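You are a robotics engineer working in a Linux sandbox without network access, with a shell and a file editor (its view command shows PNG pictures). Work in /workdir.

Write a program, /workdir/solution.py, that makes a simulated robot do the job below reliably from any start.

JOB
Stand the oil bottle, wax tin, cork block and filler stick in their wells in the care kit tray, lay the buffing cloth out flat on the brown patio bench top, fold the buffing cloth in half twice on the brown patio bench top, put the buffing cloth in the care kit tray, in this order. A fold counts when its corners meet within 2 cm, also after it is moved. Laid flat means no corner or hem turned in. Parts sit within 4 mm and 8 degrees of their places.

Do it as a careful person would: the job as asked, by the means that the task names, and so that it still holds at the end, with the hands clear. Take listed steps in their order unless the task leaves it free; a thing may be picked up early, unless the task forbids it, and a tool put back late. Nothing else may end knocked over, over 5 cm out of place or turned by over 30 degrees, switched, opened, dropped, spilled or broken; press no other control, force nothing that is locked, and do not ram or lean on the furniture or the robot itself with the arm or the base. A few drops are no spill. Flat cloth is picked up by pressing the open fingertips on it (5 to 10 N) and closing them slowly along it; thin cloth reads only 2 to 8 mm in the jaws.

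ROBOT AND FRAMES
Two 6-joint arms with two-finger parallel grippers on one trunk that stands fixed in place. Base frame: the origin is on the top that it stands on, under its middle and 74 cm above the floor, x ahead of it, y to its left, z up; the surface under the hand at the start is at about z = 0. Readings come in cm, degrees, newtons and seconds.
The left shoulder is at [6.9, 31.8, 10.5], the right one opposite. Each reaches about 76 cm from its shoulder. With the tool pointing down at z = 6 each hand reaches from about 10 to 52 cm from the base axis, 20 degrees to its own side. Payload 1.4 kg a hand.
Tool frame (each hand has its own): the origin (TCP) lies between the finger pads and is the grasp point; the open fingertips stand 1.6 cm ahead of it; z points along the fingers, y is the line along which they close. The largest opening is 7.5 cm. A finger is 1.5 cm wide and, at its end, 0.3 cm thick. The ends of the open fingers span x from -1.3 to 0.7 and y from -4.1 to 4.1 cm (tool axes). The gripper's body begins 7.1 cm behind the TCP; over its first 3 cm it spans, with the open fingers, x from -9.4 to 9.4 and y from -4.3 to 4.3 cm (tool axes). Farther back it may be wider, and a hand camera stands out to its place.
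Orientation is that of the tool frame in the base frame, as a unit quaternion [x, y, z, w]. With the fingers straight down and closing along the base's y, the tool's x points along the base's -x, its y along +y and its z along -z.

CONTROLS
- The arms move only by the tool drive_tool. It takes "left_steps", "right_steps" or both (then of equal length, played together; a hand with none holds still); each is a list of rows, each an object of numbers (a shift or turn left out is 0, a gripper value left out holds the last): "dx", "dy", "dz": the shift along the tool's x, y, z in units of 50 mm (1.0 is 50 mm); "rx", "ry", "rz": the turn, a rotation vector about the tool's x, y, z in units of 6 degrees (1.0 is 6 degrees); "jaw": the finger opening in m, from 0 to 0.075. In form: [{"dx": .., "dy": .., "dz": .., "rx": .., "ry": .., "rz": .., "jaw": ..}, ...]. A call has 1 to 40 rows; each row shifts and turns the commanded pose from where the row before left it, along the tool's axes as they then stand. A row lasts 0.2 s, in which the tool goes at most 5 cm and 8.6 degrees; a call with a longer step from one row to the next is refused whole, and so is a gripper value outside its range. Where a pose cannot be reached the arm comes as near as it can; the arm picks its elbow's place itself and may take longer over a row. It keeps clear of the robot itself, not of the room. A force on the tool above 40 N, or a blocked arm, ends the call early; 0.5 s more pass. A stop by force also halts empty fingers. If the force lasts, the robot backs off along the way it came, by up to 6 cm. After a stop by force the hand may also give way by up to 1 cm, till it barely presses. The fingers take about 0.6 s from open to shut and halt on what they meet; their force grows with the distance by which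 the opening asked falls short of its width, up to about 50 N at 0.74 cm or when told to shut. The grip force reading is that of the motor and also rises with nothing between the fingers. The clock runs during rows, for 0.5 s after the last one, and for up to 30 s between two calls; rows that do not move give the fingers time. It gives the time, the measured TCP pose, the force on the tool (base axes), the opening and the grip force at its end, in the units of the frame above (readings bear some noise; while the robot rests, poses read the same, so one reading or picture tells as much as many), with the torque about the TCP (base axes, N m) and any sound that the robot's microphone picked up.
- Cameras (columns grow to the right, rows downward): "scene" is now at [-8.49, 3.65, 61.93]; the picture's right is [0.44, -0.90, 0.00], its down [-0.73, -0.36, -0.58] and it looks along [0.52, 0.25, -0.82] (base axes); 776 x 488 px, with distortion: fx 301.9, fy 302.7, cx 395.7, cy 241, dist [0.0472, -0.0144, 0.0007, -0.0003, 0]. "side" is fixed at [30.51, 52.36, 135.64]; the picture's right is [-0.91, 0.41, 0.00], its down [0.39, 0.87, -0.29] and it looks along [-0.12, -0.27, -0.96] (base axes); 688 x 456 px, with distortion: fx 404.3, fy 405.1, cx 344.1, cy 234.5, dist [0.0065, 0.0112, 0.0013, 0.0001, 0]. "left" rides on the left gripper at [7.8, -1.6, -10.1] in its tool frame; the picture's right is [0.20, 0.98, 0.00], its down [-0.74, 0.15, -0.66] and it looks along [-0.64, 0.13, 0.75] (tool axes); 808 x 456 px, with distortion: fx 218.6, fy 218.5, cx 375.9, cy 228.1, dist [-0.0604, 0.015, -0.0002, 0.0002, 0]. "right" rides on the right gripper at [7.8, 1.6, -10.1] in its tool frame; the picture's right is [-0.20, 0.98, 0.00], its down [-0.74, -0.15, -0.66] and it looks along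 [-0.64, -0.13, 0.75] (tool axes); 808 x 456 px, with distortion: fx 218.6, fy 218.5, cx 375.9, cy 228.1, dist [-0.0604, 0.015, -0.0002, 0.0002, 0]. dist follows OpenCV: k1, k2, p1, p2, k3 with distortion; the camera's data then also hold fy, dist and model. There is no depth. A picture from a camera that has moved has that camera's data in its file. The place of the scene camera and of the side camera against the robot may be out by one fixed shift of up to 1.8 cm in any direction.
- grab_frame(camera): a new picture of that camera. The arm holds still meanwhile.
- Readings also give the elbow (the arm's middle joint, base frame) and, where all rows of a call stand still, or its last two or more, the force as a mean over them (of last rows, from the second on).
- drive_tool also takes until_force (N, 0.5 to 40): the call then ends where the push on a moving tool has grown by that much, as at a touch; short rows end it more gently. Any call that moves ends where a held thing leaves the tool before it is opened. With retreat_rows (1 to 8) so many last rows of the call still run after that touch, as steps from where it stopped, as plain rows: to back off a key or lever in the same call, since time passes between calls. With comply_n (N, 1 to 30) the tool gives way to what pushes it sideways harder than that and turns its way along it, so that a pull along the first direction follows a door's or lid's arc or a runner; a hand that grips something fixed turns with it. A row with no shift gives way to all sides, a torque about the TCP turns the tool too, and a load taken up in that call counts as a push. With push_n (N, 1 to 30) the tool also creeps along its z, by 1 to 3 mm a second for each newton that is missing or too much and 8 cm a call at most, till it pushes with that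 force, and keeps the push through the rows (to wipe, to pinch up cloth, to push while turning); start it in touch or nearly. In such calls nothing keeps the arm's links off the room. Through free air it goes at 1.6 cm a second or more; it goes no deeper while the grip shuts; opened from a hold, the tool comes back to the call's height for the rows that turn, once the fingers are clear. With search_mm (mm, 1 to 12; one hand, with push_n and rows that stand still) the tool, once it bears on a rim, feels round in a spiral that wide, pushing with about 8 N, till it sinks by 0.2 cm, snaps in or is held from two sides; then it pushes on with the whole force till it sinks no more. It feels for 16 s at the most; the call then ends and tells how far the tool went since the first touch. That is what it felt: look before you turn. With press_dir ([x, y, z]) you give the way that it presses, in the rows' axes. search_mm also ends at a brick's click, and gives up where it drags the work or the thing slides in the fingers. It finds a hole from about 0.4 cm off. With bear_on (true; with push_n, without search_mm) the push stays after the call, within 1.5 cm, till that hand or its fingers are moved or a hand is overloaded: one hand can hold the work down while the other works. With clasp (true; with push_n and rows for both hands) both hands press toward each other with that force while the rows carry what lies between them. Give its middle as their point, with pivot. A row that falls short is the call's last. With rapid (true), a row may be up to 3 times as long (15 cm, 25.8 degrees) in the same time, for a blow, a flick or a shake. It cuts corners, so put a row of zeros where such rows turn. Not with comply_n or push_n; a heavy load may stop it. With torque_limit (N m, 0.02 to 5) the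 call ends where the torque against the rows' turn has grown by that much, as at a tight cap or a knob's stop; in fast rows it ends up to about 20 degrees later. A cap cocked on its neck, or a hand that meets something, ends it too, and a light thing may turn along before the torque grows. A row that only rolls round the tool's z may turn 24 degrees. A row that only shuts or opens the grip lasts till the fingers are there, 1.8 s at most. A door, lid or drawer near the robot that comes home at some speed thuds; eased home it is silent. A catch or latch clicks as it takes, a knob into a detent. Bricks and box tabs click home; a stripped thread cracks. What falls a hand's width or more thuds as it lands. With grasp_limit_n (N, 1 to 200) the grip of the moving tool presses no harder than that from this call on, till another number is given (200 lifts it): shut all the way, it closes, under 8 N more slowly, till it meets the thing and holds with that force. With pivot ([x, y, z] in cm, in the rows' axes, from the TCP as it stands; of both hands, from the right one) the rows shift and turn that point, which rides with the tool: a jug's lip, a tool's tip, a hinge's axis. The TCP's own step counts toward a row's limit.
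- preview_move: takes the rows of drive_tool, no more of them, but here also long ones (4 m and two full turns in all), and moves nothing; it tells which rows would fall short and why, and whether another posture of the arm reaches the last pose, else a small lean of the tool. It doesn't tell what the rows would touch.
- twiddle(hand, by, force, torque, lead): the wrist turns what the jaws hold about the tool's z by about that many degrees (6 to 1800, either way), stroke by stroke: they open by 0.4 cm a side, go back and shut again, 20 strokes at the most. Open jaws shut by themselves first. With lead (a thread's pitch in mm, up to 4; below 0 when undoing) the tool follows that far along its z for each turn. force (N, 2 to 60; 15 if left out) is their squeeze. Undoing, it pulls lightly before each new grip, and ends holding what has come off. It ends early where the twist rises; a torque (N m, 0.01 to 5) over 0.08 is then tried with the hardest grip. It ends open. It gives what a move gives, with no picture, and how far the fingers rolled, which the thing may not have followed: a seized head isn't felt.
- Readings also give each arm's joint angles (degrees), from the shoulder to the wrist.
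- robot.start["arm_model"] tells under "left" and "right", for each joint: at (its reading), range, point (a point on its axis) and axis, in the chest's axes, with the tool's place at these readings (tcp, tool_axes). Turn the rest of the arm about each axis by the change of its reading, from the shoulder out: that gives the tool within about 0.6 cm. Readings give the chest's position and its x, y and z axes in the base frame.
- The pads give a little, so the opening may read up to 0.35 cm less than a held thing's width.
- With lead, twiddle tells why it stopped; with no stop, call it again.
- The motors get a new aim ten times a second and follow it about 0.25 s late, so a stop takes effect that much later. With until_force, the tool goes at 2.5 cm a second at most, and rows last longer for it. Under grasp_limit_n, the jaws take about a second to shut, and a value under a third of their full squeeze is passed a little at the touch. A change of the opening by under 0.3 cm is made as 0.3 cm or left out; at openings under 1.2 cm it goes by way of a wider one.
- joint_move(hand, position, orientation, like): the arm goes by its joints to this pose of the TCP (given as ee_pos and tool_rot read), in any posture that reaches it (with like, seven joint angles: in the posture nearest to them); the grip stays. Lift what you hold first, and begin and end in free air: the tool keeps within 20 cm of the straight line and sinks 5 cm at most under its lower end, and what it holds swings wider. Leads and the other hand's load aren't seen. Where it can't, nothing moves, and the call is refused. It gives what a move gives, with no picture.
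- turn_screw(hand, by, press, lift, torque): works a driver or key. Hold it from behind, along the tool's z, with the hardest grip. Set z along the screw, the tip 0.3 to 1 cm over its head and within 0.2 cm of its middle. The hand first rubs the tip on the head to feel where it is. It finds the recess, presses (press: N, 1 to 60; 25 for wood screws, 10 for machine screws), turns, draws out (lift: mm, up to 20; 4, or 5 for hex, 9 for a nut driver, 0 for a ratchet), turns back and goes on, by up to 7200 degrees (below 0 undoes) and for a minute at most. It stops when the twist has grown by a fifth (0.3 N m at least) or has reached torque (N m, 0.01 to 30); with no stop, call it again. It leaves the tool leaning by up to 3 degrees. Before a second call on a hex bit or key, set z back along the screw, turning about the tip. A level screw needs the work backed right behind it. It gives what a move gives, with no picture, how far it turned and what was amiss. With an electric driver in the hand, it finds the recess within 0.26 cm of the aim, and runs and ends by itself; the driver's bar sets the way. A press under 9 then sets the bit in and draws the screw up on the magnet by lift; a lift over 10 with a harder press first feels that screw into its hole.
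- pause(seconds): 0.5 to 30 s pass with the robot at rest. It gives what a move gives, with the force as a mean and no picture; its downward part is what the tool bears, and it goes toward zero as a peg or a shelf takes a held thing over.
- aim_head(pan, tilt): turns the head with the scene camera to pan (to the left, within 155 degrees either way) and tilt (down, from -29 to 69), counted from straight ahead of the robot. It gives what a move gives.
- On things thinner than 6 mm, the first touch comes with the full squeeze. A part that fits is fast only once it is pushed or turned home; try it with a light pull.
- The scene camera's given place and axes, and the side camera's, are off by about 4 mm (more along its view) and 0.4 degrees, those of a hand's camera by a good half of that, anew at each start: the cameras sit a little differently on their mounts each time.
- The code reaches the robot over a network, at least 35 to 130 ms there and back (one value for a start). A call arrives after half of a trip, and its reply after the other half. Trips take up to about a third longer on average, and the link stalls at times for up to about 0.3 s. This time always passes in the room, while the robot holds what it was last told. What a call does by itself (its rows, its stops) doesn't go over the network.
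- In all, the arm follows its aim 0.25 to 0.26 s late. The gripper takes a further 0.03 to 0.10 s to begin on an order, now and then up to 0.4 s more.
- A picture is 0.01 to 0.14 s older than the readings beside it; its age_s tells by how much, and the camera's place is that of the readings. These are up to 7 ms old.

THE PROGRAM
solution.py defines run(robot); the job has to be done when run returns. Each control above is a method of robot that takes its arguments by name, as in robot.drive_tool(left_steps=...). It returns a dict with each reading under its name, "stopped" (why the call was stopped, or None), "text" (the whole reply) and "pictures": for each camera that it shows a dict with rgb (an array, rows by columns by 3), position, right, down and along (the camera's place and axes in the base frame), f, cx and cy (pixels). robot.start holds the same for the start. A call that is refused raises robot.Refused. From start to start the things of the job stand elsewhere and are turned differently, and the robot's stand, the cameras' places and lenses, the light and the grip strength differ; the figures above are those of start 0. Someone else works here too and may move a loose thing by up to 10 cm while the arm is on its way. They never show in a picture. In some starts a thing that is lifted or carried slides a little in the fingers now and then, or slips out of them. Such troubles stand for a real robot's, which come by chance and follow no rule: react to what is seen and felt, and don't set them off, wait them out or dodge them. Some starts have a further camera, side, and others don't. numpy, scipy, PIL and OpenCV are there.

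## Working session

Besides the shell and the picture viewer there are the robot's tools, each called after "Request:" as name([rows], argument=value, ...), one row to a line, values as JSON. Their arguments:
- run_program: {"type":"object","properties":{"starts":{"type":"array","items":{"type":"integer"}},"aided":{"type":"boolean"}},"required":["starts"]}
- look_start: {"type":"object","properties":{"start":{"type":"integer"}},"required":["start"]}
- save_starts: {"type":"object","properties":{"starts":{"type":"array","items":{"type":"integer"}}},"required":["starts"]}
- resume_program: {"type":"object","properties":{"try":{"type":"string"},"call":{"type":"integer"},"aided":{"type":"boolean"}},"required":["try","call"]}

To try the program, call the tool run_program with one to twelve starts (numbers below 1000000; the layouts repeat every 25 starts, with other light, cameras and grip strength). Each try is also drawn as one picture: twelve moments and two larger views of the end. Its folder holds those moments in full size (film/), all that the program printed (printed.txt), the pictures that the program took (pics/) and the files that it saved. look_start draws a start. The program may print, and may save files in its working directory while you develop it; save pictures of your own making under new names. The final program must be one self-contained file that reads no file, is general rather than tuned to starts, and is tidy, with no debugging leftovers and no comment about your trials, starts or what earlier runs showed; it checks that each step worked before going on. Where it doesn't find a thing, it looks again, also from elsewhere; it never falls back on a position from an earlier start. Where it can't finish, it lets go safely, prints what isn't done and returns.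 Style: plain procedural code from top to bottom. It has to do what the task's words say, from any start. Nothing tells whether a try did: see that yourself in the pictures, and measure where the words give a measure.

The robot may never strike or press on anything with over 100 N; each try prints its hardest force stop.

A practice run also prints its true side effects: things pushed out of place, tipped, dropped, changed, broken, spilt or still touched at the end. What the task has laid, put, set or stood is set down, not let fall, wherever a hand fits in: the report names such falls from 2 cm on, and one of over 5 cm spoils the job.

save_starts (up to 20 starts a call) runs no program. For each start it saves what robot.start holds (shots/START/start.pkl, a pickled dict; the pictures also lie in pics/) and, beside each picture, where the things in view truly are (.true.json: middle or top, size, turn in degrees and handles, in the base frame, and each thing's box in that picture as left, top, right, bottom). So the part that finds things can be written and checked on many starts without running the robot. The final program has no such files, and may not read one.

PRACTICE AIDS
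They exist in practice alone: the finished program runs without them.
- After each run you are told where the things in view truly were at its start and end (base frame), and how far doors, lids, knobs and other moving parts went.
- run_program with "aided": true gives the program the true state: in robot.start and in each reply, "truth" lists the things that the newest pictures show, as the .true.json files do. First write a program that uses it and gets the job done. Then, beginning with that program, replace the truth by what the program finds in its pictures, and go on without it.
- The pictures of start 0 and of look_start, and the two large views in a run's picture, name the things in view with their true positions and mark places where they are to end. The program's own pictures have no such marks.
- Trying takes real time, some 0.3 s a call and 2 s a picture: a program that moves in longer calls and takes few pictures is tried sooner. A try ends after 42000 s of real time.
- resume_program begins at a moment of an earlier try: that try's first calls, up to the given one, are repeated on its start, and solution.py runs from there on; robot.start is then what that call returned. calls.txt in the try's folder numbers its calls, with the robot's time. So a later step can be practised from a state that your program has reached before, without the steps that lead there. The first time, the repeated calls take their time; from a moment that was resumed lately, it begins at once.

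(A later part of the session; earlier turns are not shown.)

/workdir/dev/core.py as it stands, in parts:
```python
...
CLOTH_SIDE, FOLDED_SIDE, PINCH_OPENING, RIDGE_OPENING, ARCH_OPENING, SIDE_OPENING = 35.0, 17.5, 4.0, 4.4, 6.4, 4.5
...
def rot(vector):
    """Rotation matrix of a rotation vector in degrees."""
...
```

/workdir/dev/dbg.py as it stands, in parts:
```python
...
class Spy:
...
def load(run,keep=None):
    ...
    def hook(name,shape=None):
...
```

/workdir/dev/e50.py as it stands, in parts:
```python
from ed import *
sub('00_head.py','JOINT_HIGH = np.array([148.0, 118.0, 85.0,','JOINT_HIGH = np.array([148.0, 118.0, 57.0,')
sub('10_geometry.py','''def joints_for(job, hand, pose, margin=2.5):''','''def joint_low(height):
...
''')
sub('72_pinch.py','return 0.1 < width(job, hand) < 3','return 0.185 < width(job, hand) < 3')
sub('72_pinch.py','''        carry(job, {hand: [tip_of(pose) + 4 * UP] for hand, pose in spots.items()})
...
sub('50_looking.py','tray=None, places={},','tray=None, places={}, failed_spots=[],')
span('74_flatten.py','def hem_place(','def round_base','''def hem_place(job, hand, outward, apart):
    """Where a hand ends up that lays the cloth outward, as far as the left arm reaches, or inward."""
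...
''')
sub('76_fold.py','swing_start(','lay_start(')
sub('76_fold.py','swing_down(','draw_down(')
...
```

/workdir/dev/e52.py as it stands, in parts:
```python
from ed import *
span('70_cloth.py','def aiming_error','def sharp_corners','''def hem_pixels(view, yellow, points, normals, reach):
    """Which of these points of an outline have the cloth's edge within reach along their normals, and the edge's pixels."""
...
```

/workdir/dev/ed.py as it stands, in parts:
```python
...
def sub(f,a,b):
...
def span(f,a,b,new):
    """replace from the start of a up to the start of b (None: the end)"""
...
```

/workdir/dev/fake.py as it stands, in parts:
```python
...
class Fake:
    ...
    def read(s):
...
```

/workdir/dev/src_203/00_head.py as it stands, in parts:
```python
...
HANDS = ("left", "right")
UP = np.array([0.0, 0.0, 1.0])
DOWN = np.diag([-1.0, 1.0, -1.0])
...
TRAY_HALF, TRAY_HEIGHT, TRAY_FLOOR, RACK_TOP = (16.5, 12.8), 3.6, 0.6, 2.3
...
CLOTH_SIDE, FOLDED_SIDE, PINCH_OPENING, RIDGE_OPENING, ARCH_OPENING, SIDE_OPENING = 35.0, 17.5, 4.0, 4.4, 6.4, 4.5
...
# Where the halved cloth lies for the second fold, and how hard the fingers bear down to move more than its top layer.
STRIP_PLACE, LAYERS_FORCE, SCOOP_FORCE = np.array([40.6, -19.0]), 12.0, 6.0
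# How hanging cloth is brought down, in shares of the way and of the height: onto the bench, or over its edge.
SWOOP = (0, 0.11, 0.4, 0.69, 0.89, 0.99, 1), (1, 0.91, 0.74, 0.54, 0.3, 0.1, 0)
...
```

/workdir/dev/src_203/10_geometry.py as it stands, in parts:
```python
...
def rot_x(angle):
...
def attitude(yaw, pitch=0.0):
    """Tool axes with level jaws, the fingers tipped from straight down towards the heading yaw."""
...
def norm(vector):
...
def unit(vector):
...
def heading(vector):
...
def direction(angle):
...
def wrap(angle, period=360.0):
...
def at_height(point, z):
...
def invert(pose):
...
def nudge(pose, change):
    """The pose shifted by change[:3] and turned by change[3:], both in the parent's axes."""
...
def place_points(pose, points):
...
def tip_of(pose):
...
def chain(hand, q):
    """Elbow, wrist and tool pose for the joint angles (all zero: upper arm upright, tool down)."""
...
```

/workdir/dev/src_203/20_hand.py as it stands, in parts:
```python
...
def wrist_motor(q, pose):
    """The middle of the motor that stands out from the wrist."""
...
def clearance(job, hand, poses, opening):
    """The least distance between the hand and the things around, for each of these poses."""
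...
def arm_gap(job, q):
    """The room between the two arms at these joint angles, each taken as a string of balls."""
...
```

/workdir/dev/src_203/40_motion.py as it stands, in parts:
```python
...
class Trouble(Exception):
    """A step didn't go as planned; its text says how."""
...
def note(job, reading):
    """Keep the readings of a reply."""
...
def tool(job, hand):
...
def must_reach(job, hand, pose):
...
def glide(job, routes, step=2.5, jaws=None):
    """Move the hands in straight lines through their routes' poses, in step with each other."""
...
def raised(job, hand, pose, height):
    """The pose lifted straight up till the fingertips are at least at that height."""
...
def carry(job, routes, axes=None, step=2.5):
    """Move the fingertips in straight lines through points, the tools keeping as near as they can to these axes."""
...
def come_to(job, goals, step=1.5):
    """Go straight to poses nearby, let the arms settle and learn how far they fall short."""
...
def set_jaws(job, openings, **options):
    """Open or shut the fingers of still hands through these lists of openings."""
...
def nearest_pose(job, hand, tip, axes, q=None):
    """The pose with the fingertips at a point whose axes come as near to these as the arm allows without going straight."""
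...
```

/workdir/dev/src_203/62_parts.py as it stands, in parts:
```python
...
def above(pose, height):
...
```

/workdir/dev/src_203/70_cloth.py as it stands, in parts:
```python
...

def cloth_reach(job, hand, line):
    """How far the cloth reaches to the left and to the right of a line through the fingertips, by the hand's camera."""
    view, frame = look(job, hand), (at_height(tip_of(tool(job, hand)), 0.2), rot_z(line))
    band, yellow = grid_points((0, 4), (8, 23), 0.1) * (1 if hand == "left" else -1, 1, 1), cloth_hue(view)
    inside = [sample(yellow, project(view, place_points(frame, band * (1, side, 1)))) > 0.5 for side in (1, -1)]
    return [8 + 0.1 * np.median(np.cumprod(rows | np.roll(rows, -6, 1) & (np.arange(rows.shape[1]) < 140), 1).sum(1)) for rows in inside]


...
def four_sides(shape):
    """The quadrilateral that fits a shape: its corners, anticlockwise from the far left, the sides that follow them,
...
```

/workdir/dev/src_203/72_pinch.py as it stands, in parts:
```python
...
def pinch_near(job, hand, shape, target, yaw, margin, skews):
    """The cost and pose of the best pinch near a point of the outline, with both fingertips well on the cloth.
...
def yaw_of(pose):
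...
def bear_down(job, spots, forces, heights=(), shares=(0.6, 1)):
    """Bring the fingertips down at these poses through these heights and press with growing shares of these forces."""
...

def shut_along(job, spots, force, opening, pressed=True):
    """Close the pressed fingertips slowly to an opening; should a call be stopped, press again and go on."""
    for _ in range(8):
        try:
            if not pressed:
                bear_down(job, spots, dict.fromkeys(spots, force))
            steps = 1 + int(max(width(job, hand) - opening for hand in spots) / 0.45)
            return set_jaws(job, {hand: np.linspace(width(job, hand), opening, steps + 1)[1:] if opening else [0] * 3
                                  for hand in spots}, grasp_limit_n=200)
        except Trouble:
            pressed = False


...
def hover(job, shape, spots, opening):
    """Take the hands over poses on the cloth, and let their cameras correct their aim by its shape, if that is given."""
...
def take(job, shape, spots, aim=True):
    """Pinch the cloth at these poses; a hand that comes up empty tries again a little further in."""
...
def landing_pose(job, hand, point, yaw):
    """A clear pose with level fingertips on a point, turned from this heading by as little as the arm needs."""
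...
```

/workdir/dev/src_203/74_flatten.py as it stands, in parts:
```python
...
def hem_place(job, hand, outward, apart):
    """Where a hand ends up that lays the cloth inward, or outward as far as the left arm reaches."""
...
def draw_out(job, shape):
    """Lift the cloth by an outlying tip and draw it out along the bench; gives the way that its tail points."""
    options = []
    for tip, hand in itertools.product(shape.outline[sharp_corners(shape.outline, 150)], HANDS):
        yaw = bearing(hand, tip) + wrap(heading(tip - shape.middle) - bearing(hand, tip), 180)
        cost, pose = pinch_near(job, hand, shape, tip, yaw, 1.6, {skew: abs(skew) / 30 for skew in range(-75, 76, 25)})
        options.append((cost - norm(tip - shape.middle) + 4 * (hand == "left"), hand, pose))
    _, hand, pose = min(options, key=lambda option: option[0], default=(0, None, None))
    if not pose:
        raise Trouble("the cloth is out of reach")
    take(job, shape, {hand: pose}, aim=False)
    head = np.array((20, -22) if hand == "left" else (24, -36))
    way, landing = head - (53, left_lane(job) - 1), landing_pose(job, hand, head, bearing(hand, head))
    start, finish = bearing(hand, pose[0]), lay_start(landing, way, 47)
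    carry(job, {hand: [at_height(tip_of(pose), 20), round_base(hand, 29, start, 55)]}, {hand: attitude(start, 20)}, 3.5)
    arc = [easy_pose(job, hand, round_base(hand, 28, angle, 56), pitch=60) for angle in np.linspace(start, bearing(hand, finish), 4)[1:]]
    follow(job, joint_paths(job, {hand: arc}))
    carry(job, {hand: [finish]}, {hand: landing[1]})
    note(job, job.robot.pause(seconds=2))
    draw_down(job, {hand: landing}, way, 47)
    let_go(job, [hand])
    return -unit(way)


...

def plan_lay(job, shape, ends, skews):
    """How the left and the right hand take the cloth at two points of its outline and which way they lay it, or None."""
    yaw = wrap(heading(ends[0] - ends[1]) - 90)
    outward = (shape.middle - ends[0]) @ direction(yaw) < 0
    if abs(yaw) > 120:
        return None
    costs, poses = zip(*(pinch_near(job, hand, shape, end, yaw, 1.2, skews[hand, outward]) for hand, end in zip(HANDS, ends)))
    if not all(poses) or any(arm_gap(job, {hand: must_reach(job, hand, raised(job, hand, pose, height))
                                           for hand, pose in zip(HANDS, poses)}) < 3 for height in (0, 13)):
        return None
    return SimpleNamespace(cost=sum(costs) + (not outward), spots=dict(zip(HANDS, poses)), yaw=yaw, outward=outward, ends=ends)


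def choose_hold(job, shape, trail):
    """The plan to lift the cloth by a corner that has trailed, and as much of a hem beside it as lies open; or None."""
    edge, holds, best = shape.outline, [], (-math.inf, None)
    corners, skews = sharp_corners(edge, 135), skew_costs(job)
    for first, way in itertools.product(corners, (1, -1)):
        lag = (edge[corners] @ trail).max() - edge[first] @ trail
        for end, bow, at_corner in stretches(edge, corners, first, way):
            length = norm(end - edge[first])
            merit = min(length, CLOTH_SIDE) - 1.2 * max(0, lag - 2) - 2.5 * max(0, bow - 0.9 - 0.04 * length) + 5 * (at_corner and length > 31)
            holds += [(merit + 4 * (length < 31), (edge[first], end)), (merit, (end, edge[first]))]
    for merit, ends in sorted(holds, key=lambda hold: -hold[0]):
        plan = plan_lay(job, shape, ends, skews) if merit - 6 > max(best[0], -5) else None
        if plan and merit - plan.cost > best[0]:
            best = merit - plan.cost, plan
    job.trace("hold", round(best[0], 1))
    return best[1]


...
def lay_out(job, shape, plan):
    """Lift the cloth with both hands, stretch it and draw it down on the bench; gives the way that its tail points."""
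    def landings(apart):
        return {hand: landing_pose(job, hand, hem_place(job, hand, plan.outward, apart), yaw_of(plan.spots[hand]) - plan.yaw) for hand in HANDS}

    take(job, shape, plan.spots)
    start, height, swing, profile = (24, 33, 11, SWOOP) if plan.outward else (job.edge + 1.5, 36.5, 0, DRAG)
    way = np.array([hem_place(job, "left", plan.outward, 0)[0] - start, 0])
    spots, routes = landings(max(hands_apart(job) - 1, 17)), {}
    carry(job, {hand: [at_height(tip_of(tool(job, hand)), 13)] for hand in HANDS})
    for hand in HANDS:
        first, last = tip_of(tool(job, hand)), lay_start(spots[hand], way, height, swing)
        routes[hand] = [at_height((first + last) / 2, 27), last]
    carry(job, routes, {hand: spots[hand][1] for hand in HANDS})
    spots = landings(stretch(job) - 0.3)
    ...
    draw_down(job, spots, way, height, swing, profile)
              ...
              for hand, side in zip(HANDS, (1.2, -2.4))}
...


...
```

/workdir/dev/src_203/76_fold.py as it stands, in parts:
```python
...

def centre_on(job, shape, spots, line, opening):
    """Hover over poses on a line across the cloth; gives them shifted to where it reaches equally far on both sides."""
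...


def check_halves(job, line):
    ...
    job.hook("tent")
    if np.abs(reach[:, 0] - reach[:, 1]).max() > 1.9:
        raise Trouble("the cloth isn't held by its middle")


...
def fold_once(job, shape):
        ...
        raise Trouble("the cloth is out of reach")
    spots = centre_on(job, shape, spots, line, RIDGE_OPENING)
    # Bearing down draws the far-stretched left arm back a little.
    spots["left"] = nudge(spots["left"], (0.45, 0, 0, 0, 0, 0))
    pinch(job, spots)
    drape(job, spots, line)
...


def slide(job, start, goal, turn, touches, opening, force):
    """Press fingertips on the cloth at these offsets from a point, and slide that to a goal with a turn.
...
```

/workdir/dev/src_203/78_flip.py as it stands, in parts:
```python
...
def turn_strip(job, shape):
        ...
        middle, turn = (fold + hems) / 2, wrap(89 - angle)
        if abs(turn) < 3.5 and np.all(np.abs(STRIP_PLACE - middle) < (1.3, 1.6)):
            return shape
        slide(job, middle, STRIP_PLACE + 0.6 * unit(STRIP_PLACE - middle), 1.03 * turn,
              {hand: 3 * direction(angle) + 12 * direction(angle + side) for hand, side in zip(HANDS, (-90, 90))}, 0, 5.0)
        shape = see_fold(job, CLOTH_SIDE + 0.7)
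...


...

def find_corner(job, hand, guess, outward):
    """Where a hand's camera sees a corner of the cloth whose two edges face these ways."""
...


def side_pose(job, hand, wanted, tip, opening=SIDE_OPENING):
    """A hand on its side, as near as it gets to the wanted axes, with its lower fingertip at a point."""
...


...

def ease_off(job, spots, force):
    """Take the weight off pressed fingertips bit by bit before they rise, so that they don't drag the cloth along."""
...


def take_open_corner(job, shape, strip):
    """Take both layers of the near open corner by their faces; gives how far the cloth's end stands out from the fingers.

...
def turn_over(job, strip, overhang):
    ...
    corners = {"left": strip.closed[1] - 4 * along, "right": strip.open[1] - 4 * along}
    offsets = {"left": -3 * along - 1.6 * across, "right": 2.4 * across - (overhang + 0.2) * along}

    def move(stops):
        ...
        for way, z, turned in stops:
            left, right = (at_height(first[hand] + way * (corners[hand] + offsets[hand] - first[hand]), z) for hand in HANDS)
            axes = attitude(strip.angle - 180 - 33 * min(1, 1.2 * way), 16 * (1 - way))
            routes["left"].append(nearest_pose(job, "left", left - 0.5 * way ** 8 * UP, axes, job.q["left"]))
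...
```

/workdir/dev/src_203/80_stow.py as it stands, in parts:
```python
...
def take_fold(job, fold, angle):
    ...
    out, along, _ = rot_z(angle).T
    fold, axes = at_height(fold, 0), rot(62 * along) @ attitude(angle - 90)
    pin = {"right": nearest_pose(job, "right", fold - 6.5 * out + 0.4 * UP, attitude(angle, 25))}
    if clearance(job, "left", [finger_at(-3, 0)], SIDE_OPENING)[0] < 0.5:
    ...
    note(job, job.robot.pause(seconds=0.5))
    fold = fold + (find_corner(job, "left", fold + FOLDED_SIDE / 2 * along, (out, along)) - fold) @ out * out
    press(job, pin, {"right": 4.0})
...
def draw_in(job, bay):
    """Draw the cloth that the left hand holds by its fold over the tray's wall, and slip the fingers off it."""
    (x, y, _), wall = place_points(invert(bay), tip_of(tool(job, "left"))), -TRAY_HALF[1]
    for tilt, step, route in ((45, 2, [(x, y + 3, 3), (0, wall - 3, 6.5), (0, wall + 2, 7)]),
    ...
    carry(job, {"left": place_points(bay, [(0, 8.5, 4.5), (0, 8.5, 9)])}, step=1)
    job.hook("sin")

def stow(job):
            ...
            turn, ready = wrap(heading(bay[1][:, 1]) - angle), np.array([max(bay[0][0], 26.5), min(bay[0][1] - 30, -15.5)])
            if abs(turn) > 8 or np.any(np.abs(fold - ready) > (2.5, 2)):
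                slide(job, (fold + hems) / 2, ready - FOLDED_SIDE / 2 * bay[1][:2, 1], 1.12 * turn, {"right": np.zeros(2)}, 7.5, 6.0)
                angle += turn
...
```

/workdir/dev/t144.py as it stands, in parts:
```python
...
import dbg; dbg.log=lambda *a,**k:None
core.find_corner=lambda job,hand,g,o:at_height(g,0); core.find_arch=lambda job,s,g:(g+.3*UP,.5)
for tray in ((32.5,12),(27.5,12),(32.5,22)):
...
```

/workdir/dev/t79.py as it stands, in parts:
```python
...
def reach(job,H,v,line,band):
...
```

```bash
cd /workdir/dev; python3 f2.py 203 | cut -c1-220; cat sum2.py; cat fake.py
```

```text
173 L x 38.9 tilt  4 cmd-true  1.35 off -0.20 tent   0.3 res [ 0.  -0.7  0.3]        R x 38.0 tilt  0 cmd-true  1.45 off -0.60 tent   0.5 res [-0.2 -0.3  0.9]
174 L x 33.3 tilt  0 cmd-true  0.95 off -0.10 tent  -1.1 res [0.  0.5 0.8]           R x 38.1 tilt  0 cmd-true  1.20 off -0.60 tent  -0.2 res [-1.9  2.   3. ]
174 L x 37.9 tilt  4 cmd-true  0.95 off  0.00 tent   0.1 res [-0.7 -0.9  1. ]        R x 37.7 tilt  0 cmd-true  0.05 off -0.70 tent   0.1 res [ 0.1 -0.2  0.4]
175 L x 38.3 tilt  4 cmd-true  1.30 off -0.40 tent   0.4 res [-0.4 -0.7  1.3]        R x 37.8 tilt  0 cmd-true  0.60 off -0.20 tent  -0.5 res [-1.3 -0.8 -0.2]
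176 L x 38.6 tilt  8 cmd-true  0.75 off -0.30 tent  -1.0 res [-1.2  1.2 -0.1]        R x 37.6 tilt  0 cmd-true  0.35 off -0.50 tent   1.5 res [0.9 1.2 0.6]
177 L x 38.3 tilt  4 cmd-true  1.20 off  0.20 tent  -1.6 res [-2.2  0.4 -0.2]        R x 37.8 tilt  0 cmd-true  0.50 off -0.30 tent   0.0 res [0.1 1.  0.8]
177 L x 38.3 tilt  4 cmd-true  1.40 off -0.20 tent  -1.0 res [-1.5  0.1  0.2]        R x 37.6 tilt  0 cmd-true  0.50 off -0.60 tent   0.2 res [0.  0.1 0.7]
178 L x 34.7 tilt  0 cmd-true  0.65 off -0.40 tent  -1.0 res [-0.5  0.6  0.4]        R x 37.4 tilt  0 cmd-true -0.20 off -0.20 tent   0.8 res [1.  0.8 0. ]
178 L x 34.6 tilt  0 cmd-true  0.95 off -0.00 tent  -2.9 res -                       R x 35.7 tilt  0 cmd-true -0.35 off -0.40 tent  -0.4 res -
178 L x 37.4 tilt  4 cmd-true  0.70 off -0.40 tent  -1.2 res [-1.2  0.7  0.3]        R x 35.9 tilt  0 cmd-true -0.10 off -0.30 tent   0.0 res [0.2 0.5 0.5]
179 L x 37.6 tilt  0 cmd-true  0.55 off -0.30 tent  -0.4 res [ 0.  -0.1  0.2]        R x 37.8 tilt  0 cmd-true  0.75 off -0.20 tent   0.5 res [-0.2  0.2  0.7]
180 L x 37.8 tilt  0 cmd-true  1.15 off -0.20 tent  -0.4 res [-0.4  0.5  0.1]        R x 37.9 tilt  0 cmd-true  0.90 off -0.30 tent   0.4 res [-0.2  0.4  0.2]
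181 L x 33.2 tilt  0 cmd-true  0.70 off  0.10 tent  -2.7 res -                       R x 33.3 tilt  0 cmd-true  0.85 off -0.30 tent   0.3 res -
181 L x 33.3 tilt  0 cmd-true  0.85 off -0.10 tent  -3.0 res -                       R x 36.5 tilt  0 cmd-true  0.55 off -0.30 tent   0.8 res -
181 L x 33.1 tilt  0 cmd-true  0.80 off -0.20 tent  -3.1 res -                       R x 36.3 tilt  0 cmd-true  0.55 off -0.50 tent   0.5 res -
181 L x 32.5 tilt  0 cmd-true  0.70 off -0.10 tent  -2.9 res -                       R x 35.6 tilt  0 cmd-true  0.55 off -0.30 tent   0.5 res -
181 L x 32.5 tilt  0 cmd-true  0.75 off -0.20 tent  -3.2 res -                       R x 36.2 tilt  0 cmd-true  0.60 off -0.40 tent   0.6 res -
182 L x 38.3 tilt  0 cmd-true  0.35 off -0.30 tent  -0.1 res [ 0.  -0.8  0.2]        R x 38.2 tilt  0 cmd-true -0.30 off -0.30 tent  -0.5 res [-0.1  0.   0.4]
183 L x 32.8 tilt  0 cmd-true  0.75 off -0.20 tent  -0.6 res [-0.4  0.4  0.1]        R x 34.5 tilt  0 cmd-true  0.60 off -0.50 tent   0.2 res [-0.9  1.5  0.9]
184 L x 34.8 tilt  0 cmd-true  0.65 off -0.40 tent  -0.4 res [ 0.  -0.3  0.2]        R x 37.9 tilt  0 cmd-true  0.85 off -0.60 tent   0.4 res [-1.   0.8  1.9]
import sys,glob,re
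for f in sorted(glob.glob(f'/workdir/runs/{sys.argv[1]}*/log.txt')):
    L=open(f).read().splitlines(); out=[]
    for l in L:
        if l.startswith('DONE filler'): out.append('parts@'+l.split()[3])
        elif l.startswith('@'):
            w=l.split(); name=w[1]
            if name in('flat','turned','moved'):
                s=('' if name=='flat' else name)+w[7]
                m=re.search(r'gaps \[(.*?)\] shear (\S+)',l)
                if m and float(w[7])>.9: g=[float(x) for x in m[1].split()]; s+=f'(g{g.index(max(g))}={max(g)},s{m[2]})'
                out.append(s)
            elif name in('fold','squared','stow'):
                p=[float(x) for x in re.search(r'pairs \[(.*?)\]',l)[1].split()]
                out.append(f'{name.upper()}[{w[3]}]'+(f'{p[0]}/{p[1]}' if p[5]>25 else f'{p[5]}'))
        elif l.startswith('lay '): out.append('OUT' if 'True' in l else 'IN')
        elif l.startswith('turn'): out.append(l.replace(' ','_').upper())
        elif l.startswith('TROUBLE') or l.startswith('Stopped'): out.append('!<'+re.sub(r'stopped in row \d+ ','',l[8:])[:48]+'>')
        elif 'Error' in l: out.append(l)
    print('==',f.split('/')[-2],' '.join(out))
"""kinematic stand-in for the robot"""
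from dbg import *
class Fake:
    def __init__(s,job):
        s.cmd={h:forward(h,job.q[h]) for h in HANDS}; s.q={h:job.q[h].copy() for h in HANDS}; s.w={h:4. for h in HANDS}; s.t=0; s.calls=0; s.rows=[]; s.pics=[SimpleNamespace(cam='scene')]; s.job=job; s.worst={}
        job.command=dict(s.cmd); job.robot=s; note(job,s.read())
    def read(s):
        r={'text':'','time':s.t,'stopped':None,'head pan, tilt':np.zeros(2)}
        for h,side in zip(HANDS,(-1,1)):
            q=s.q[h]; r[h+'_joint angles']=[side*q[0],q[1],0,q[2]+90,q[3]+90,90-side*q[4],-side*q[5]]; r[h+'_width']=s.w[h]; r[h+'_force']=[0,0,0]
            r[h+'_ee_pos']=forward(h,q)[0]; r[h+'_tool_rot']=Rotation.from_matrix(forward(h,q)[1]).as_quat()
        return r
    def pause(s,seconds): s.t+=seconds; return s.read()
    def drive_tool(s,left_steps=None,right_steps=None,**k):
        n=len(left_steps or right_steps); s.calls+=1; s.t+=.5+.2*n; rows=[]
        for i in range(n):
            for h,st in zip(HANDS,(left_steps,right_steps)):
                if st:
                    w=st[i]; s.cmd[h]=compose(s.cmd[h],(5*np.array([w.get(k,0) for k in('dx','dy','dz')]),rot(6*np.array([w.get(k,0) for k in('rx','ry','rz')]))))
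                    if 'jaw' in w: s.w[h]=max(.24,100*w['jaw'])
            for h in HANDS:
                c=inverse(h,s.cmd[h])
                if c is None: print('BEYOND',h,s.cmd[h][0])
                else: s.q[h]=c-np.clip(c-s.q[h],-FRICTION_LAG,FRICTION_LAG)
            q=s.q; P={h:true_pose(s.job,h,q[h]) for h in HANDS}
            rows.append(np.r_[tip_of(P['left']),tip_of(P['right']),arm_gap(s.job,q),[clearance(s.job,h,[P[h]],s.w[h])[0] for h in HANDS],[math.degrees(math.acos(min(1,-P[h][1][2,2]))) for h in HANDS]])
        s.rows.append(np.array(rows)); return s.read()
def shape_of(poly,cell=.2):
    ground=grid_points((-25,75),(-75,100),cell,.2); mask=np.zeros(ground.shape[:2],np.uint8)
    cv2.fillPoly(mask,[np.round((np.array(poly)-ground[0,0,:2])/cell).astype(np.int32)[:,::-1]],1)
    contour=cv2.findContours(mask,cv2.RETR_EXTERNAL,cv2.CHAIN_APPROX_NONE)[0][0]; points=ground[mask>0][:,:2]
    return SimpleNamespace(outline=ground[contour[:,0,1],contour[:,0,0],:2],points=points,middle=points.mean(0),cover=len(points)*(cell/35)**2,cell=cell,origin=ground[0,0,:2],level=.2,depth=cv2.distanceTransform(mask,cv2.DIST_L2,5)*cell)
def fake_job(run='033_start3'):
    job=pickle.load(open(f'/workdir/runs/{run}/job_parts.pkl','rb')); job.failed_spots=[]; job.trace=print; job.hook=lambda *a:None; Fake(job); return job
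core.stretch=lambda job:hands_apart(job)
core.aim_by_cloth=lambda *a:None; core.cloth_reach=lambda *a:[17.5,17.5]
import dbg; dbg.log=print
```

```bash
cd /workdir/dev; cat ed.py; grep -n "^def " src/62_parts.py src/64_stand.py; sed -n '/^def stand_in_well/,$p' src/64_stand.py; sed -n '/^def is_seated/,/^$/p' src/6*.py; cat build.py
```

```text
"""edit helpers"""
def sub(f,a,b):
    f='/workdir/dev/src/'+f if '/' not in f else f
    s=open(f).read(); assert s.count(a)>=1,(f,a); open(f,'w').write(s.replace(a,b))
def span(f,a,b,new):
    """replace from the start of a up to the start of b (None: the end)"""
    f='/workdir/dev/src/'+f if '/' not in f else f
    s=open(f).read(); i=s.index(a); j=s.index(b,i+1) if b else len(s); open(f,'w').write(s[:i]+new+s[j:])
src/62_parts.py:4:def seat_pose(job, part):
src/62_parts.py:8:def is_seated(job, part):
src/62_parts.py:13:def above(pose, height):
src/62_parts.py:17:def backed_off(pose, distance):
src/62_parts.py:21:def grip_pose(part, place, spin, pitch):
src/62_parts.py:28:def way_out(part, pitch):
src/62_parts.py:34:def best_grip(job, hand, part, place, side, pitch, slack):
src/62_parts.py:56:def plan_move(job, part, place, goals):
src/62_parts.py:72:def free_spots(job):
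src/62_parts.py:79:def plan_part(job, part):
src/64_stand.py:4:def lift(job, hand, height):
src/64_stand.py:8:def refit(job, view, part, place, shift, tilt, turn):
src/64_stand.py:14:def pick(job, part, plan):
src/64_stand.py:45:def see_held(job, hand, part, grip):
src/64_stand.py:64:def see_seat(job, hand, part, grip):
src/64_stand.py:77:def release(job, plan):
src/64_stand.py:85:def tool_over(part, goal, grip, axes):
src/64_stand.py:92:def set_down(job, part, plan, grip):
src/64_stand.py:103:def lower(job, hand, pose):
src/64_stand.py:119:def insert(job, part, plan, grip):
src/64_stand.py:144:def follow_tray(job, view):
src/64_stand.py:163:def find_part(job, view, part):
src/64_stand.py:174:def survey(job, needed):
src/64_stand.py:187:def let_go_safely(job, plan):
src/64_stand.py:203:def stand_in_well(job, part):
def stand_in_well(job, part):
    """Move a part till it is seen to stand in its well."""
    plan, problem, job.failed_plans = None, "it keeps coming out", []
    for _ in range(12):
        try:
            if plan:
                job.failed_plans.append(plan)
                let_go_safely(job, plan)
            plan = None
            survey(job, part)
            if is_seated(job, part):
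                return
            plan = plan_part(job, part)
            job.trace("plan", part.name, plan.goal[0], plan.hand, round(plan.cost, 1), plan.pitch, plan.spin, plan.span, plan.place[0], plan.place[1][:, 2])
            grip = pick(job, part, plan)
            (insert if norm(plan.goal[0] - seat_pose(job, part)[0]) < 1 else set_down)(job, part, plan, grip)
            plan = None
        except Trouble as trouble:
            job.trace("TROUBLE", trouble)
            problem = trouble
    raise Trouble(f"the {part.name} isn't in its well: {problem}")
def is_seated(job, part):
    place = job.places[part.name]
    return norm(place[0] - seat_pose(job, part)[0]) < 0.6 and place[1][2, 2] > math.cos(math.radians(7))

import glob,sys
src='\n\n'.join(open(f).read().rstrip('\n')+'\n' for f in sorted(glob.glob('/workdir/dev/src/*.py')))
open('/workdir/dev/core.py','w').write(src)
if 'final' in sys.argv: open('/workdir/solution.py','w').write(src)
```

```bash
cd /workdir/dev; sed -n '/^def follow_tray/,/^def stand_in_well/p' src/64_stand.py; python3 - <<'E'
from ed import *
# fold once
sub('76_fold.py','''    # Bearing down draws the far-stretched left arm back a little.
    spots["left"] = nudge(spots["left"], (0.45, 0, 0, 0, 0, 0))
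''','')
sub('76_fold.py','np.abs(reach[:, 0] - reach[:, 1]).max() > 1.9','np.abs(reach[:, 0] - reach[:, 1] - 0.1).max() > 1.25')
sub('76_fold.py','''def centre_on(''','''def smooth_corners(job, shape):
    """Stroke the flat cloth's far corners outward and press them down: from the robot's side it doesn't show if they stand up."""
    corners = np.c_[four_sides(shape).corners, np.zeros(4)]
    for k in (0, 3):
        sides = [unit(corners[k] - corners[k - step]) for step in (1, 3)]
        out = unit(sum(sides))
        axes = attitude(wrap(heading(out) + 90, 180))
        hover(job, shape, {"right": nearest_pose(job, "right", corners[k] - 4 * out, axes)}, 0)
        corner = find_corner(job, "right", corners[k], sides)
        start, halfway, end = (nearest_pose(job, "right", corner - back * out + z * UP, axes, job.q["right"])
                               for back, z in ((4, 0.9), (1.4, 0.65), (0.4, 0)))
        come_to(job, {"right": start})
        glide(job, {"right": [halfway, above(end, 0.3)]}, 0.5)
        bear_down(job, {"right": end}, {"right": 3.0}, shares=(0.3, 0.7, *[1] * 8))
        job.hook("ear")
        ease_off(job, {"right": end}, 3.0)


def centre_on(''')
# move ease_off and find_corner up to where they are shared
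s=open('src/78_flip.py').read()
def cut(name,nxt):
    s=open('src/78_flip.py').read(); i=s.index('def '+name); j=s.index('def '+nxt); t=s[i:j]; open('src/78_flip.py','w').write(s[:i]+s[j:]); return t
sub('70_cloth.py','def cloth_reach(',cut('find_corner','side_pose')+'def cloth_reach(')
sub('72_pinch.py','def shut_along(',cut('ease_off','take_open_corner')+'def shut_along(')
sub('76_fold.py','''        raise Trouble("the cloth is out of reach")
    spots = centre_on''','''        raise Trouble("the cloth is out of reach")
    smooth_corners(job, shape)
    spots = centre_on''')
# turn strip
sub('00_head.py','np.array([40.6, -19.0])','np.array([42.0, -19.0])')
span('78_flip.py','        if abs(turn) < 3.5','              {hand: 3 * direction','''        if abs(turn) < 6 and np.all(np.abs(STRIP_PLACE - middle) < (1.6, 2.2)):
            return shape
        slack = (0.6 if abs(turn) > 20 else 1.5) * unit(STRIP_PLACE - middle)
        slide(job, middle, STRIP_PLACE + slack, turn + np.clip(turn, -3, 3),
''')
sub('78_flip.py','"right": 2.4 * across','"right": 3.1 * across')
sub('78_flip.py','''            left, right = (at_height(first[hand] + way * (corners[hand] + offsets[hand] - first[hand]), z) for hand in HANDS)
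''','''            way = max(way, (27.5 - first["right"][0]) / 27)
            left, right = (at_height(first[hand] + way * (corners[hand] + offsets[hand] - first[hand]), z) for hand in HANDS)
''')
# stow
sub('80_stow.py','''    fold, axes = at_height(fold, 0), rot(62 * along) @ attitude(angle - 90)
''','''    fold, corner = (at_height(fold, 0) + shift * along for shift in (FOLD_GRIP, FOLDED_SIDE / 2))
    axes = rot(62 * along) @ attitude(angle - 90)
''')
sub('80_stow.py','fold + FOLDED_SIDE / 2 * along, (out','corner, (out')
span('80_stow.py','    (x, y, _), wall =','    job.hook("sin")','''    (x, y, _), wall, lane = place_points(invert(bay), tip_of(tool(job, "left"))), -TRAY_HALF[1], 0.7 - FOLD_GRIP
    for tilt, step, route in ((45, 2, [(x, y + 3, 3), (lane, wall - 3, 9.5), (lane, wall + 2, 10)]),
                              (35, 0.9, [(lane, wall + 6, 9), (lane, wall + 11, 6.5), (lane, 5, 3), (lane, 6.5, 1.8)])):
        carry(job, {"left": place_points(bay, route)}, {"left": bay[1] @ rot_x(-tilt) @ DOWN}, step)
    set_jaws(job, {"left": [2.2]})
    carry(job, {"left": place_points(bay, [(lane, 8.5, 4.5), (lane, 8.5, 9)])}, step=1)
''')
sub('00_head.py','# How hanging cloth','# How far from the middle of its fold, towards the loose corners, the folded cloth is carried.\nFOLD_GRIP = 4.5\n# How hanging cloth')
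sub('80_stow.py','abs(turn) > 8 or np.any(np.abs(fold - ready) > (2.5, 2))','not -14 < turn < 8 or np.any(np.abs(fold - ready) > (3.5, 3))')
sub('80_stow.py','7.5, 6.0)','7.5, 11.0)')
# landings
span('74_flatten.py','def plan_lay','def choose_hold','''def landing_poses(job, plan, apart):
    return {hand: landing_pose(job, hand, hem_place(job, hand, plan.outward, apart), yaw_of(plan.spots[hand]) - plan.yaw) for hand in HANDS}


def plan_lay(job, shape, ends, skews):
    """How the left and the right hand take the cloth at two points of its outline and which way they lay it, or None."""
    yaw = wrap(heading(ends[0] - ends[1]) - 90)
    outward = (shape.middle - ends[0]) @ direction(yaw) < 0
    if abs(yaw) > 120:
        return None
    costs, poses = zip(*(pinch_near(job, hand, shape, end, yaw, 1.2, skews[hand, outward]) for hand, end in zip(HANDS, ends)))
    if not all(poses):
        return None
    plan = SimpleNamespace(cost=sum(costs) + (not outward), spots=dict(zip(HANDS, poses)), yaw=yaw, outward=outward, ends=ends)
    landings = landing_poses(job, plan, max(norm(tip_of(poses[0]) - tip_of(poses[1])), 17))
    gaps = [arm_gap(job, {hand: must_reach(job, hand, raised(job, hand, pose, height)) for hand, pose in spots.items()})
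            for spots, height in ((plan.spots, 0), (plan.spots, 13), (landings, 0))]
    return plan if min(gaps) > 3 else None


''')
span('74_flatten.py','    def landings(apart)','    take(job, shape, plan.spots)','')
sub('74_flatten.py','= landings(','= landing_poses(job, plan, ')
E
python3 build.py; sed -i 's/^core.find_corner=/core.smooth=core.smooth; core.find_corner=/' t144.py; time python3 t144.py; grep -h "other arm" ../runs/203_*/log.txt | grep SHORT | head -1
```

```text
def follow_tray(job, view):
    """Keep track of the tray, should it have been moved."""
    for part in PARTS:
        if part.name in job.places:
            hide_part(view, part, job.places[part.name])
    seen_from = view.pose
    match = fit_to_tray(view, job.tray, (0.5, 0.5), (6, 4, 3, 2))
    view.pose = seen_from
    tray = tray_in_view(match, job.tray) if match else spot_tray(view)
    view.hidden[:] = False
    if not tray:
        raise Trouble("the tray isn't in sight")
    job.trace("tray", tray[0] - job.tray[0])
    for part in PARTS:
        if part.name in job.places and is_seated(job, part):
            job.places[part.name] = compose(tray, compose(invert(job.tray), job.places[part.name]))
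    job.tray = tray


def find_part(job, view, part):
    """A part's pose in a picture: where it was last known, else in its well, else anywhere; or None."""
    for guess in filter(None, (job.places.get(part.name), seat_pose(job, part))):
        place, agreement = refit(job, view, part, guess, 0.15, 0.5, 2)
        score = likeness(job, view, bench_colours(job, view), part, place[0][None], place[1], 1)[0]
        job.trace("known", part.name, round(agreement, 2), round(score, 2))
        if agreement > 0.5 and score > 0.25:
            return place
    return spot_part(job, view, part) or (spot_part(job, view, part, lying=True) if len(part.size) == 1 else None)


def survey(job, needed):
    """Look where the tray and the parts are now; if the needed one doesn't show, look from elsewhere."""
    park(job)
    view = look_towards(job, (42, 10))
    follow_tray(job, view)
    places = {part.name: find_part(job, view, part) for part in PARTS}
    for target in ((35, -25), (35, 35)):
        places[needed.name] = places[needed.name] or find_part(job, look_towards(job, target), needed)
    job.places = {name: place for name, place in places.items() if place}
    if needed.name not in job.places:
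        raise Trouble(f"the {needed.name} isn't in sight")


def let_go_safely(job, plan):
    """After a mishap, put down what the hand still holds on a free spot, and get the hand clear."""
    hand = plan.hand
    if len(job.load[hand]) and width(job, hand) > 1:
        lift(job, hand, 7)
        spot = free_spots(job)[0]
        axes = rot_z(bearing(hand, spot) - bearing(hand, tool(job, hand)[0])) @ tool(job, hand)[1]
        load = job.load[hand] @ axes.T
        pose = spot - at_height(load.mean(0), load[:, 2].min()), axes
        travel(job, {hand: within_reach(job, hand, above(pose, 5))})
        carry(job, {hand: [tip_of(above(pose, -0.6))]}, {hand: axes}, 0.8)
    job.load[hand] = np.zeros((0, 3))
    set_jaws(job, {hand: [max(width(job, hand), min(7.5, plan.span + RELEASE_SLACK))] * 3})
    carry(job, {hand: [tip_of(backed_off(tool(job, hand), plan.way_out))]}, step=1.5)


def stand_in_well(job, part):
(32.5, 12) in gap,clL,clR [15.   1.1  1.8] at [22. -5. -1.] [ 21. -36.   1.] tilt [89. 70.]
(32.5, 12) fold gap,clL,clR [13.2  1.4 -0.5] at [55. -8.  9.] [55. -4.  0.] tilt [65. 41.]
(32.5, 12) turn gap,clL,clR [ 6.1 -1.8  1.9] at [ 48. -10.  -3.] [ 27. -30.  -1.] tilt [34. 30.]
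(32.5, 12) open gap,clL,clR [-2.6 -4.  -0.1] at [ 28. -19.  -7.] [ 30. -29.   1.] tilt [39. 66.]
(32.5, 12) closed gap,clL,clR [-0.2  2.3  0.9] at [ 24. -10.  -2.] [ 25. -24.   2.] tilt [36. 66.]
(32.5, 12) over gap,clL,clR [8.8 2.2 0.3] at [ 47. -12.   7.] [ 51. -25.   2.] tilt [34. 70.]
(32.5, 12) take gap,clL,clR [-1.   0.8  3.5] at [ 24. -18.   2.] [ 24. -25.   0.] tilt [62. 47.]
(32.5, 12) in gap,clL,clR [14.9  1.2 13.9] at [25. 19.  2.] [ 17. -59.  23.] tilt [60. 30.]
(32.5, 12) park gap,clL,clR [46.1  3.  13.9] at [25. 21.  9.] [ 17. -59.  23.] tilt [34. 30.]
(27.5, 12) in gap,clL,clR [15.   1.1  1.8] at [22. -5. -1.] [ 21. -36.   4.] tilt [80. 63.]
SHORT ['left hand out of reach, approached as far as the arm can: row 4 (row 4: the arm would meet the other arm; short by 0.4 cm and 0.0 degrees)'] [[44.0, -18.0, 3.0], [20.0, -23.0, 3.0]] [[49.0, 58.0, 0.0, 46.0, 38.0, 74.0, -22.0], [22.0, 7.0, 0.0, 125.0, 66.0, 87.0, 8.0]]Traceback (most recent call last):
  File "/workdir/dev/t144.py", line 10, in <module>
    S2=shape_of([(51,lane+3),(16,lane+3),(16,lane-32),(51,lane-32)]); core.see_cloth=lambda job:S2; park(job); fold_once(job,S); see("fold")
                                                                                                               ~~~~~~~~~^^^^^^^
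  File "/workdir/dev/core.py", line 2123, in fold_once
    smooth_corners(job, shape)
    ~~~~~~~~~~~~~~^^^^^^^^^^^^
  File "/workdir/dev/core.py", line 2033, in smooth_corners
    hover(job, shape, {"right": nearest_pose(job, "right", corners[k] - 4 * out, axes)}, 0)
    ~~~~~^^^^^^^^^^^^^^^^^^^^^^^^^^^^^^^^^^^^^^^^^^^^^^^^^^^^^^^^^^^^^^^^^^^^^^^^^^^^^^^^^^
  File "/workdir/dev/core.py", line 1726, in hover
    travel(job, {hand: above(pose, 4) for hand, pose in spots.items()}, dict.fromkeys(spots, opening))
    ~~~~~~^^^^^^^^^^^^^^^^^^^^^^^^^^^^^^^^^^^^^^^^^^^^^^^^^^^^^^^^^^^^^^^^^^^^^^^^^^^^^^^^^^^^^^^^^^^^
  File "/workdir/dev/core.py", line 770, in travel
    follow(job, paths, jaws)
    ~~~~~~^^^^^^^^^^^^^^^^^^
  File "/workdir/dev/core.py", line 679, in follow
    raise Trouble("the arms would meet")
core.Trouble: the arms would meet

real	0m14.152s
user	0m14.030s
sys	0m0.164s
```

```bash
cd /workdir/dev; python3 - <<'E'
from ed import *
span('76_fold.py','def smooth_corners','def centre_on','''def smooth_corner(job, shape, corner, sides):
    """Stroke a corner of the flat cloth outward and press it down; its two edges face these ways."""
    def poses(corner, yaw):
        return [nearest_pose(job, "right", corner - back * out + z * UP, attitude(yaw)) for back, z in ((4, 0.9), (1.4, 0.65), (0.4, 0))]

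    out = unit(sum(sides))
    yaw = max(range(-60, 61, 15), key=lambda yaw: min(2, clearance(job, "right", poses(corner, yaw), 0).min()) - abs(direction(yaw) @ out[:2]))
    hover(job, shape, {"right": above(poses(corner, yaw)[0], -1)}, 0)
    start, halfway, end = poses(find_corner(job, "right", corner, sides), yaw)
    if clearance(job, "right", [start, halfway, end], 0).min() > 1:
        come_to(job, {"right": start})
        glide(job, {"right": [halfway, above(end, 0.3)]}, 0.5)
        bear_down(job, {"right": end}, {"right": 3.0}, shares=(0.3, 0.7, *[1] * 8))
        job.hook("ear")
        ease_off(job, {"right": end}, 3.0)


''')
sub('76_fold.py','''    smooth_corners(job, shape)
''','''    # From the robot's side it doesn't show whether the far corners stand up.
    corners = np.c_[four_sides(shape).corners, np.zeros(4)]
    for k in (0, 3):
        smooth_corner(job, shape, corners[k], [unit(corners[k] - corners[k - step]) for step in (1, 3)])
    spots = centre_on(job, shape, spots, line, RIDGE_OPENING)
'''.replace('    spots = centre_on(job, shape, spots, line, RIDGE_OPENING)\n',''))
E
python3 build.py; sed -i 's/core.see_cloth=lambda job:S2;/core.see_cloth=lambda job:park(job) or S2;/; s/job.hook=lambda \*a:None; F/job.hook=lambda n,*a:n=="ear" and print("  ear",tip_of(tool(job,"right")).round(),round(yaw_of(tool(job,"right")))); F/' t144.py; time python3 t144.py
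python3 - <<'E'
from dbg import *
job=pickle.load(open('../runs/195_start130/job_70.pkl','rb'))
note(job,{'left_joint angles':[49.0, 58.0, 0.0, 46.0, 38.0, 74.0, -22.0],'right_joint angles':[22.0, 7.0, 0.0, 125.0, 66.0, 87.0, 8.0]}); print(arm_gap(job,job.q)); 
for h in HANDS: e,w,p=chain(h,job.q[h]); print(e,w,wrist_motor(job.q[h],p),p[0])
E
```

```text
(32.5, 12) in gap,clL,clR [15.   1.1  1.8] at [22. -5. -1.] [ 21. -36.   1.] tilt [89. 70.]
  ear [54. -5. -1.] -1
  ear [ 54. -38.  -1.] 45
(32.5, 12) fold gap,clL,clR [13.2  1.4  2.7] at [55. -8.  9.] [54. -5. -1.] tilt [65. 41.]
(32.5, 12) turn gap,clL,clR [ 6.1 -1.8  1.9] at [ 48. -10.  -3.] [ 27. -30.  -1.] tilt [34. 30.]
(32.5, 12) open gap,clL,clR [-2.6 -4.  -0.1] at [ 28. -19.  -7.] [ 30. -29.   1.] tilt [39. 66.]
(32.5, 12) closed gap,clL,clR [-0.2  2.3  0.9] at [ 24. -10.  -2.] [ 25. -24.   2.] tilt [36. 66.]
(32.5, 12) over gap,clL,clR [8.8 2.2 0.3] at [ 47. -12.   7.] [ 51. -25.   2.] tilt [34. 70.]
(32.5, 12) take gap,clL,clR [-1.   0.8  3.5] at [ 24. -18.   2.] [ 24. -25.   0.] tilt [62. 47.]
(32.5, 12) in gap,clL,clR [14.9  1.2 13.9] at [25. 19.  2.] [ 17. -59.  23.] tilt [60. 30.]
(32.5, 12) park gap,clL,clR [46.1  3.  13.9] at [25. 21.  9.] [ 17. -59.  23.] tilt [34. 30.]
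(27.5, 12) in gap,clL,clR [15.   1.1  1.8] at [22. -5. -1.] [ 21. -36.   4.] tilt [80. 63.]
  ear [50. -5. -1.] -61
  ear [ 50. -38.  -1.] 45
(27.5, 12) fold gap,clL,clR [4.5 2.5 1.6] at [33. -5. -2.] [48. -7.  1.] tilt [58. 33.]
(27.5, 12) turn gap,clL,clR [ 6.8 -1.9  1.9] at [ 53. -15.  -5.] [ 27. -30.  -1.] tilt [38. 30.]
(27.5, 12) open gap,clL,clR [-2.6 -4.  -0.1] at [ 28. -19.  -7.] [ 30. -29.   1.] tilt [43. 66.]
(27.5, 12) closed gap,clL,clR [-0.2  2.3  0.9] at [ 24. -10.  -2.] [ 25. -24.   2.] tilt [36. 66.]
(27.5, 12) over gap,clL,clR [8.8 3.  0.3] at [ 26. -10.  -1.] [ 51. -25.   2.] tilt [34. 70.]
(27.5, 12) take gap,clL,clR [-1.   0.8  3.2] at [ 22. -18.   2.] [ 22. -25.   0.] tilt [62. 47.]
(27.5, 12) in gap,clL,clR [13.4 -0.6 13.9] at [20. 21.  5.] [ 17. -59.  23.] tilt [60. 30.]
(27.5, 12) park gap,clL,clR [45.8  2.5 13.9] at [20. 21. 10.] [ 17. -59.  23.] tilt [34. 30.]
(32.5, 22) in gap,clL,clR [15.5  3.1  1.8] at [21. -2. -1.] [ 22. -31.   0.] tilt [85. 69.]
  ear [54. -1. -2.] -47
  ear [ 54. -35.  -1.] 45
(32.5, 22) fold gap,clL,clR [10.6  2.5  2.4] at [37. -2. -2.] [ 22. -34.   6.] tilt [62. 41.]
(32.5, 22) turn gap,clL,clR [ 6.4 -1.5  1.9] at [ 53. -15.  -5.] [ 28. -29.  -1.] tilt [34. 30.]
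(32.5, 22) open gap,clL,clR [-2.6 -4.  -0.1] at [ 28. -19.  -7.] [ 30. -29.   1.] tilt [39. 66.]
(32.5, 22) closed gap,clL,clR [-0.2  2.3  0.9] at [ 24. -10.  -2.] [ 25. -24.   2.] tilt [36. 66.]
(32.5, 22) over gap,clL,clR [8.8 3.  0.3] at [ 26. -10.  -1.] [ 51. -25.   2.] tilt [34. 70.]
(32.5, 22) take gap,clL,clR [-1.2  0.8  3.5] at [ 24. -15.   2.] [ 24. -22.   0.] tilt [62. 47.]
(32.5, 22) in gap,clL,clR [16.5  1.2 13.9] at [25. 29.  2.] [ 17. -59.  23.] tilt [60. 30.]
(32.5, 22) park gap,clL,clR [47.7  3.7 13.9] at [25. 31.  9.] [ 17. -59.  23.] tilt [34. 30.]
1.8160510213408152
[22.   11.59 24.49] [38.55 -7.44 24.38] [ 44.8  -14.63  21.29] [ 43.81 -18.06   3.09]
[ 10.84 -28.05  36.7 ] [ 31.44 -19.72  24.77] [ 34.   -18.69  15.14] [ 20.17 -22.67   3.31]
real	0m27.945s
user	0m27.954s
sys	0m0.114s
```

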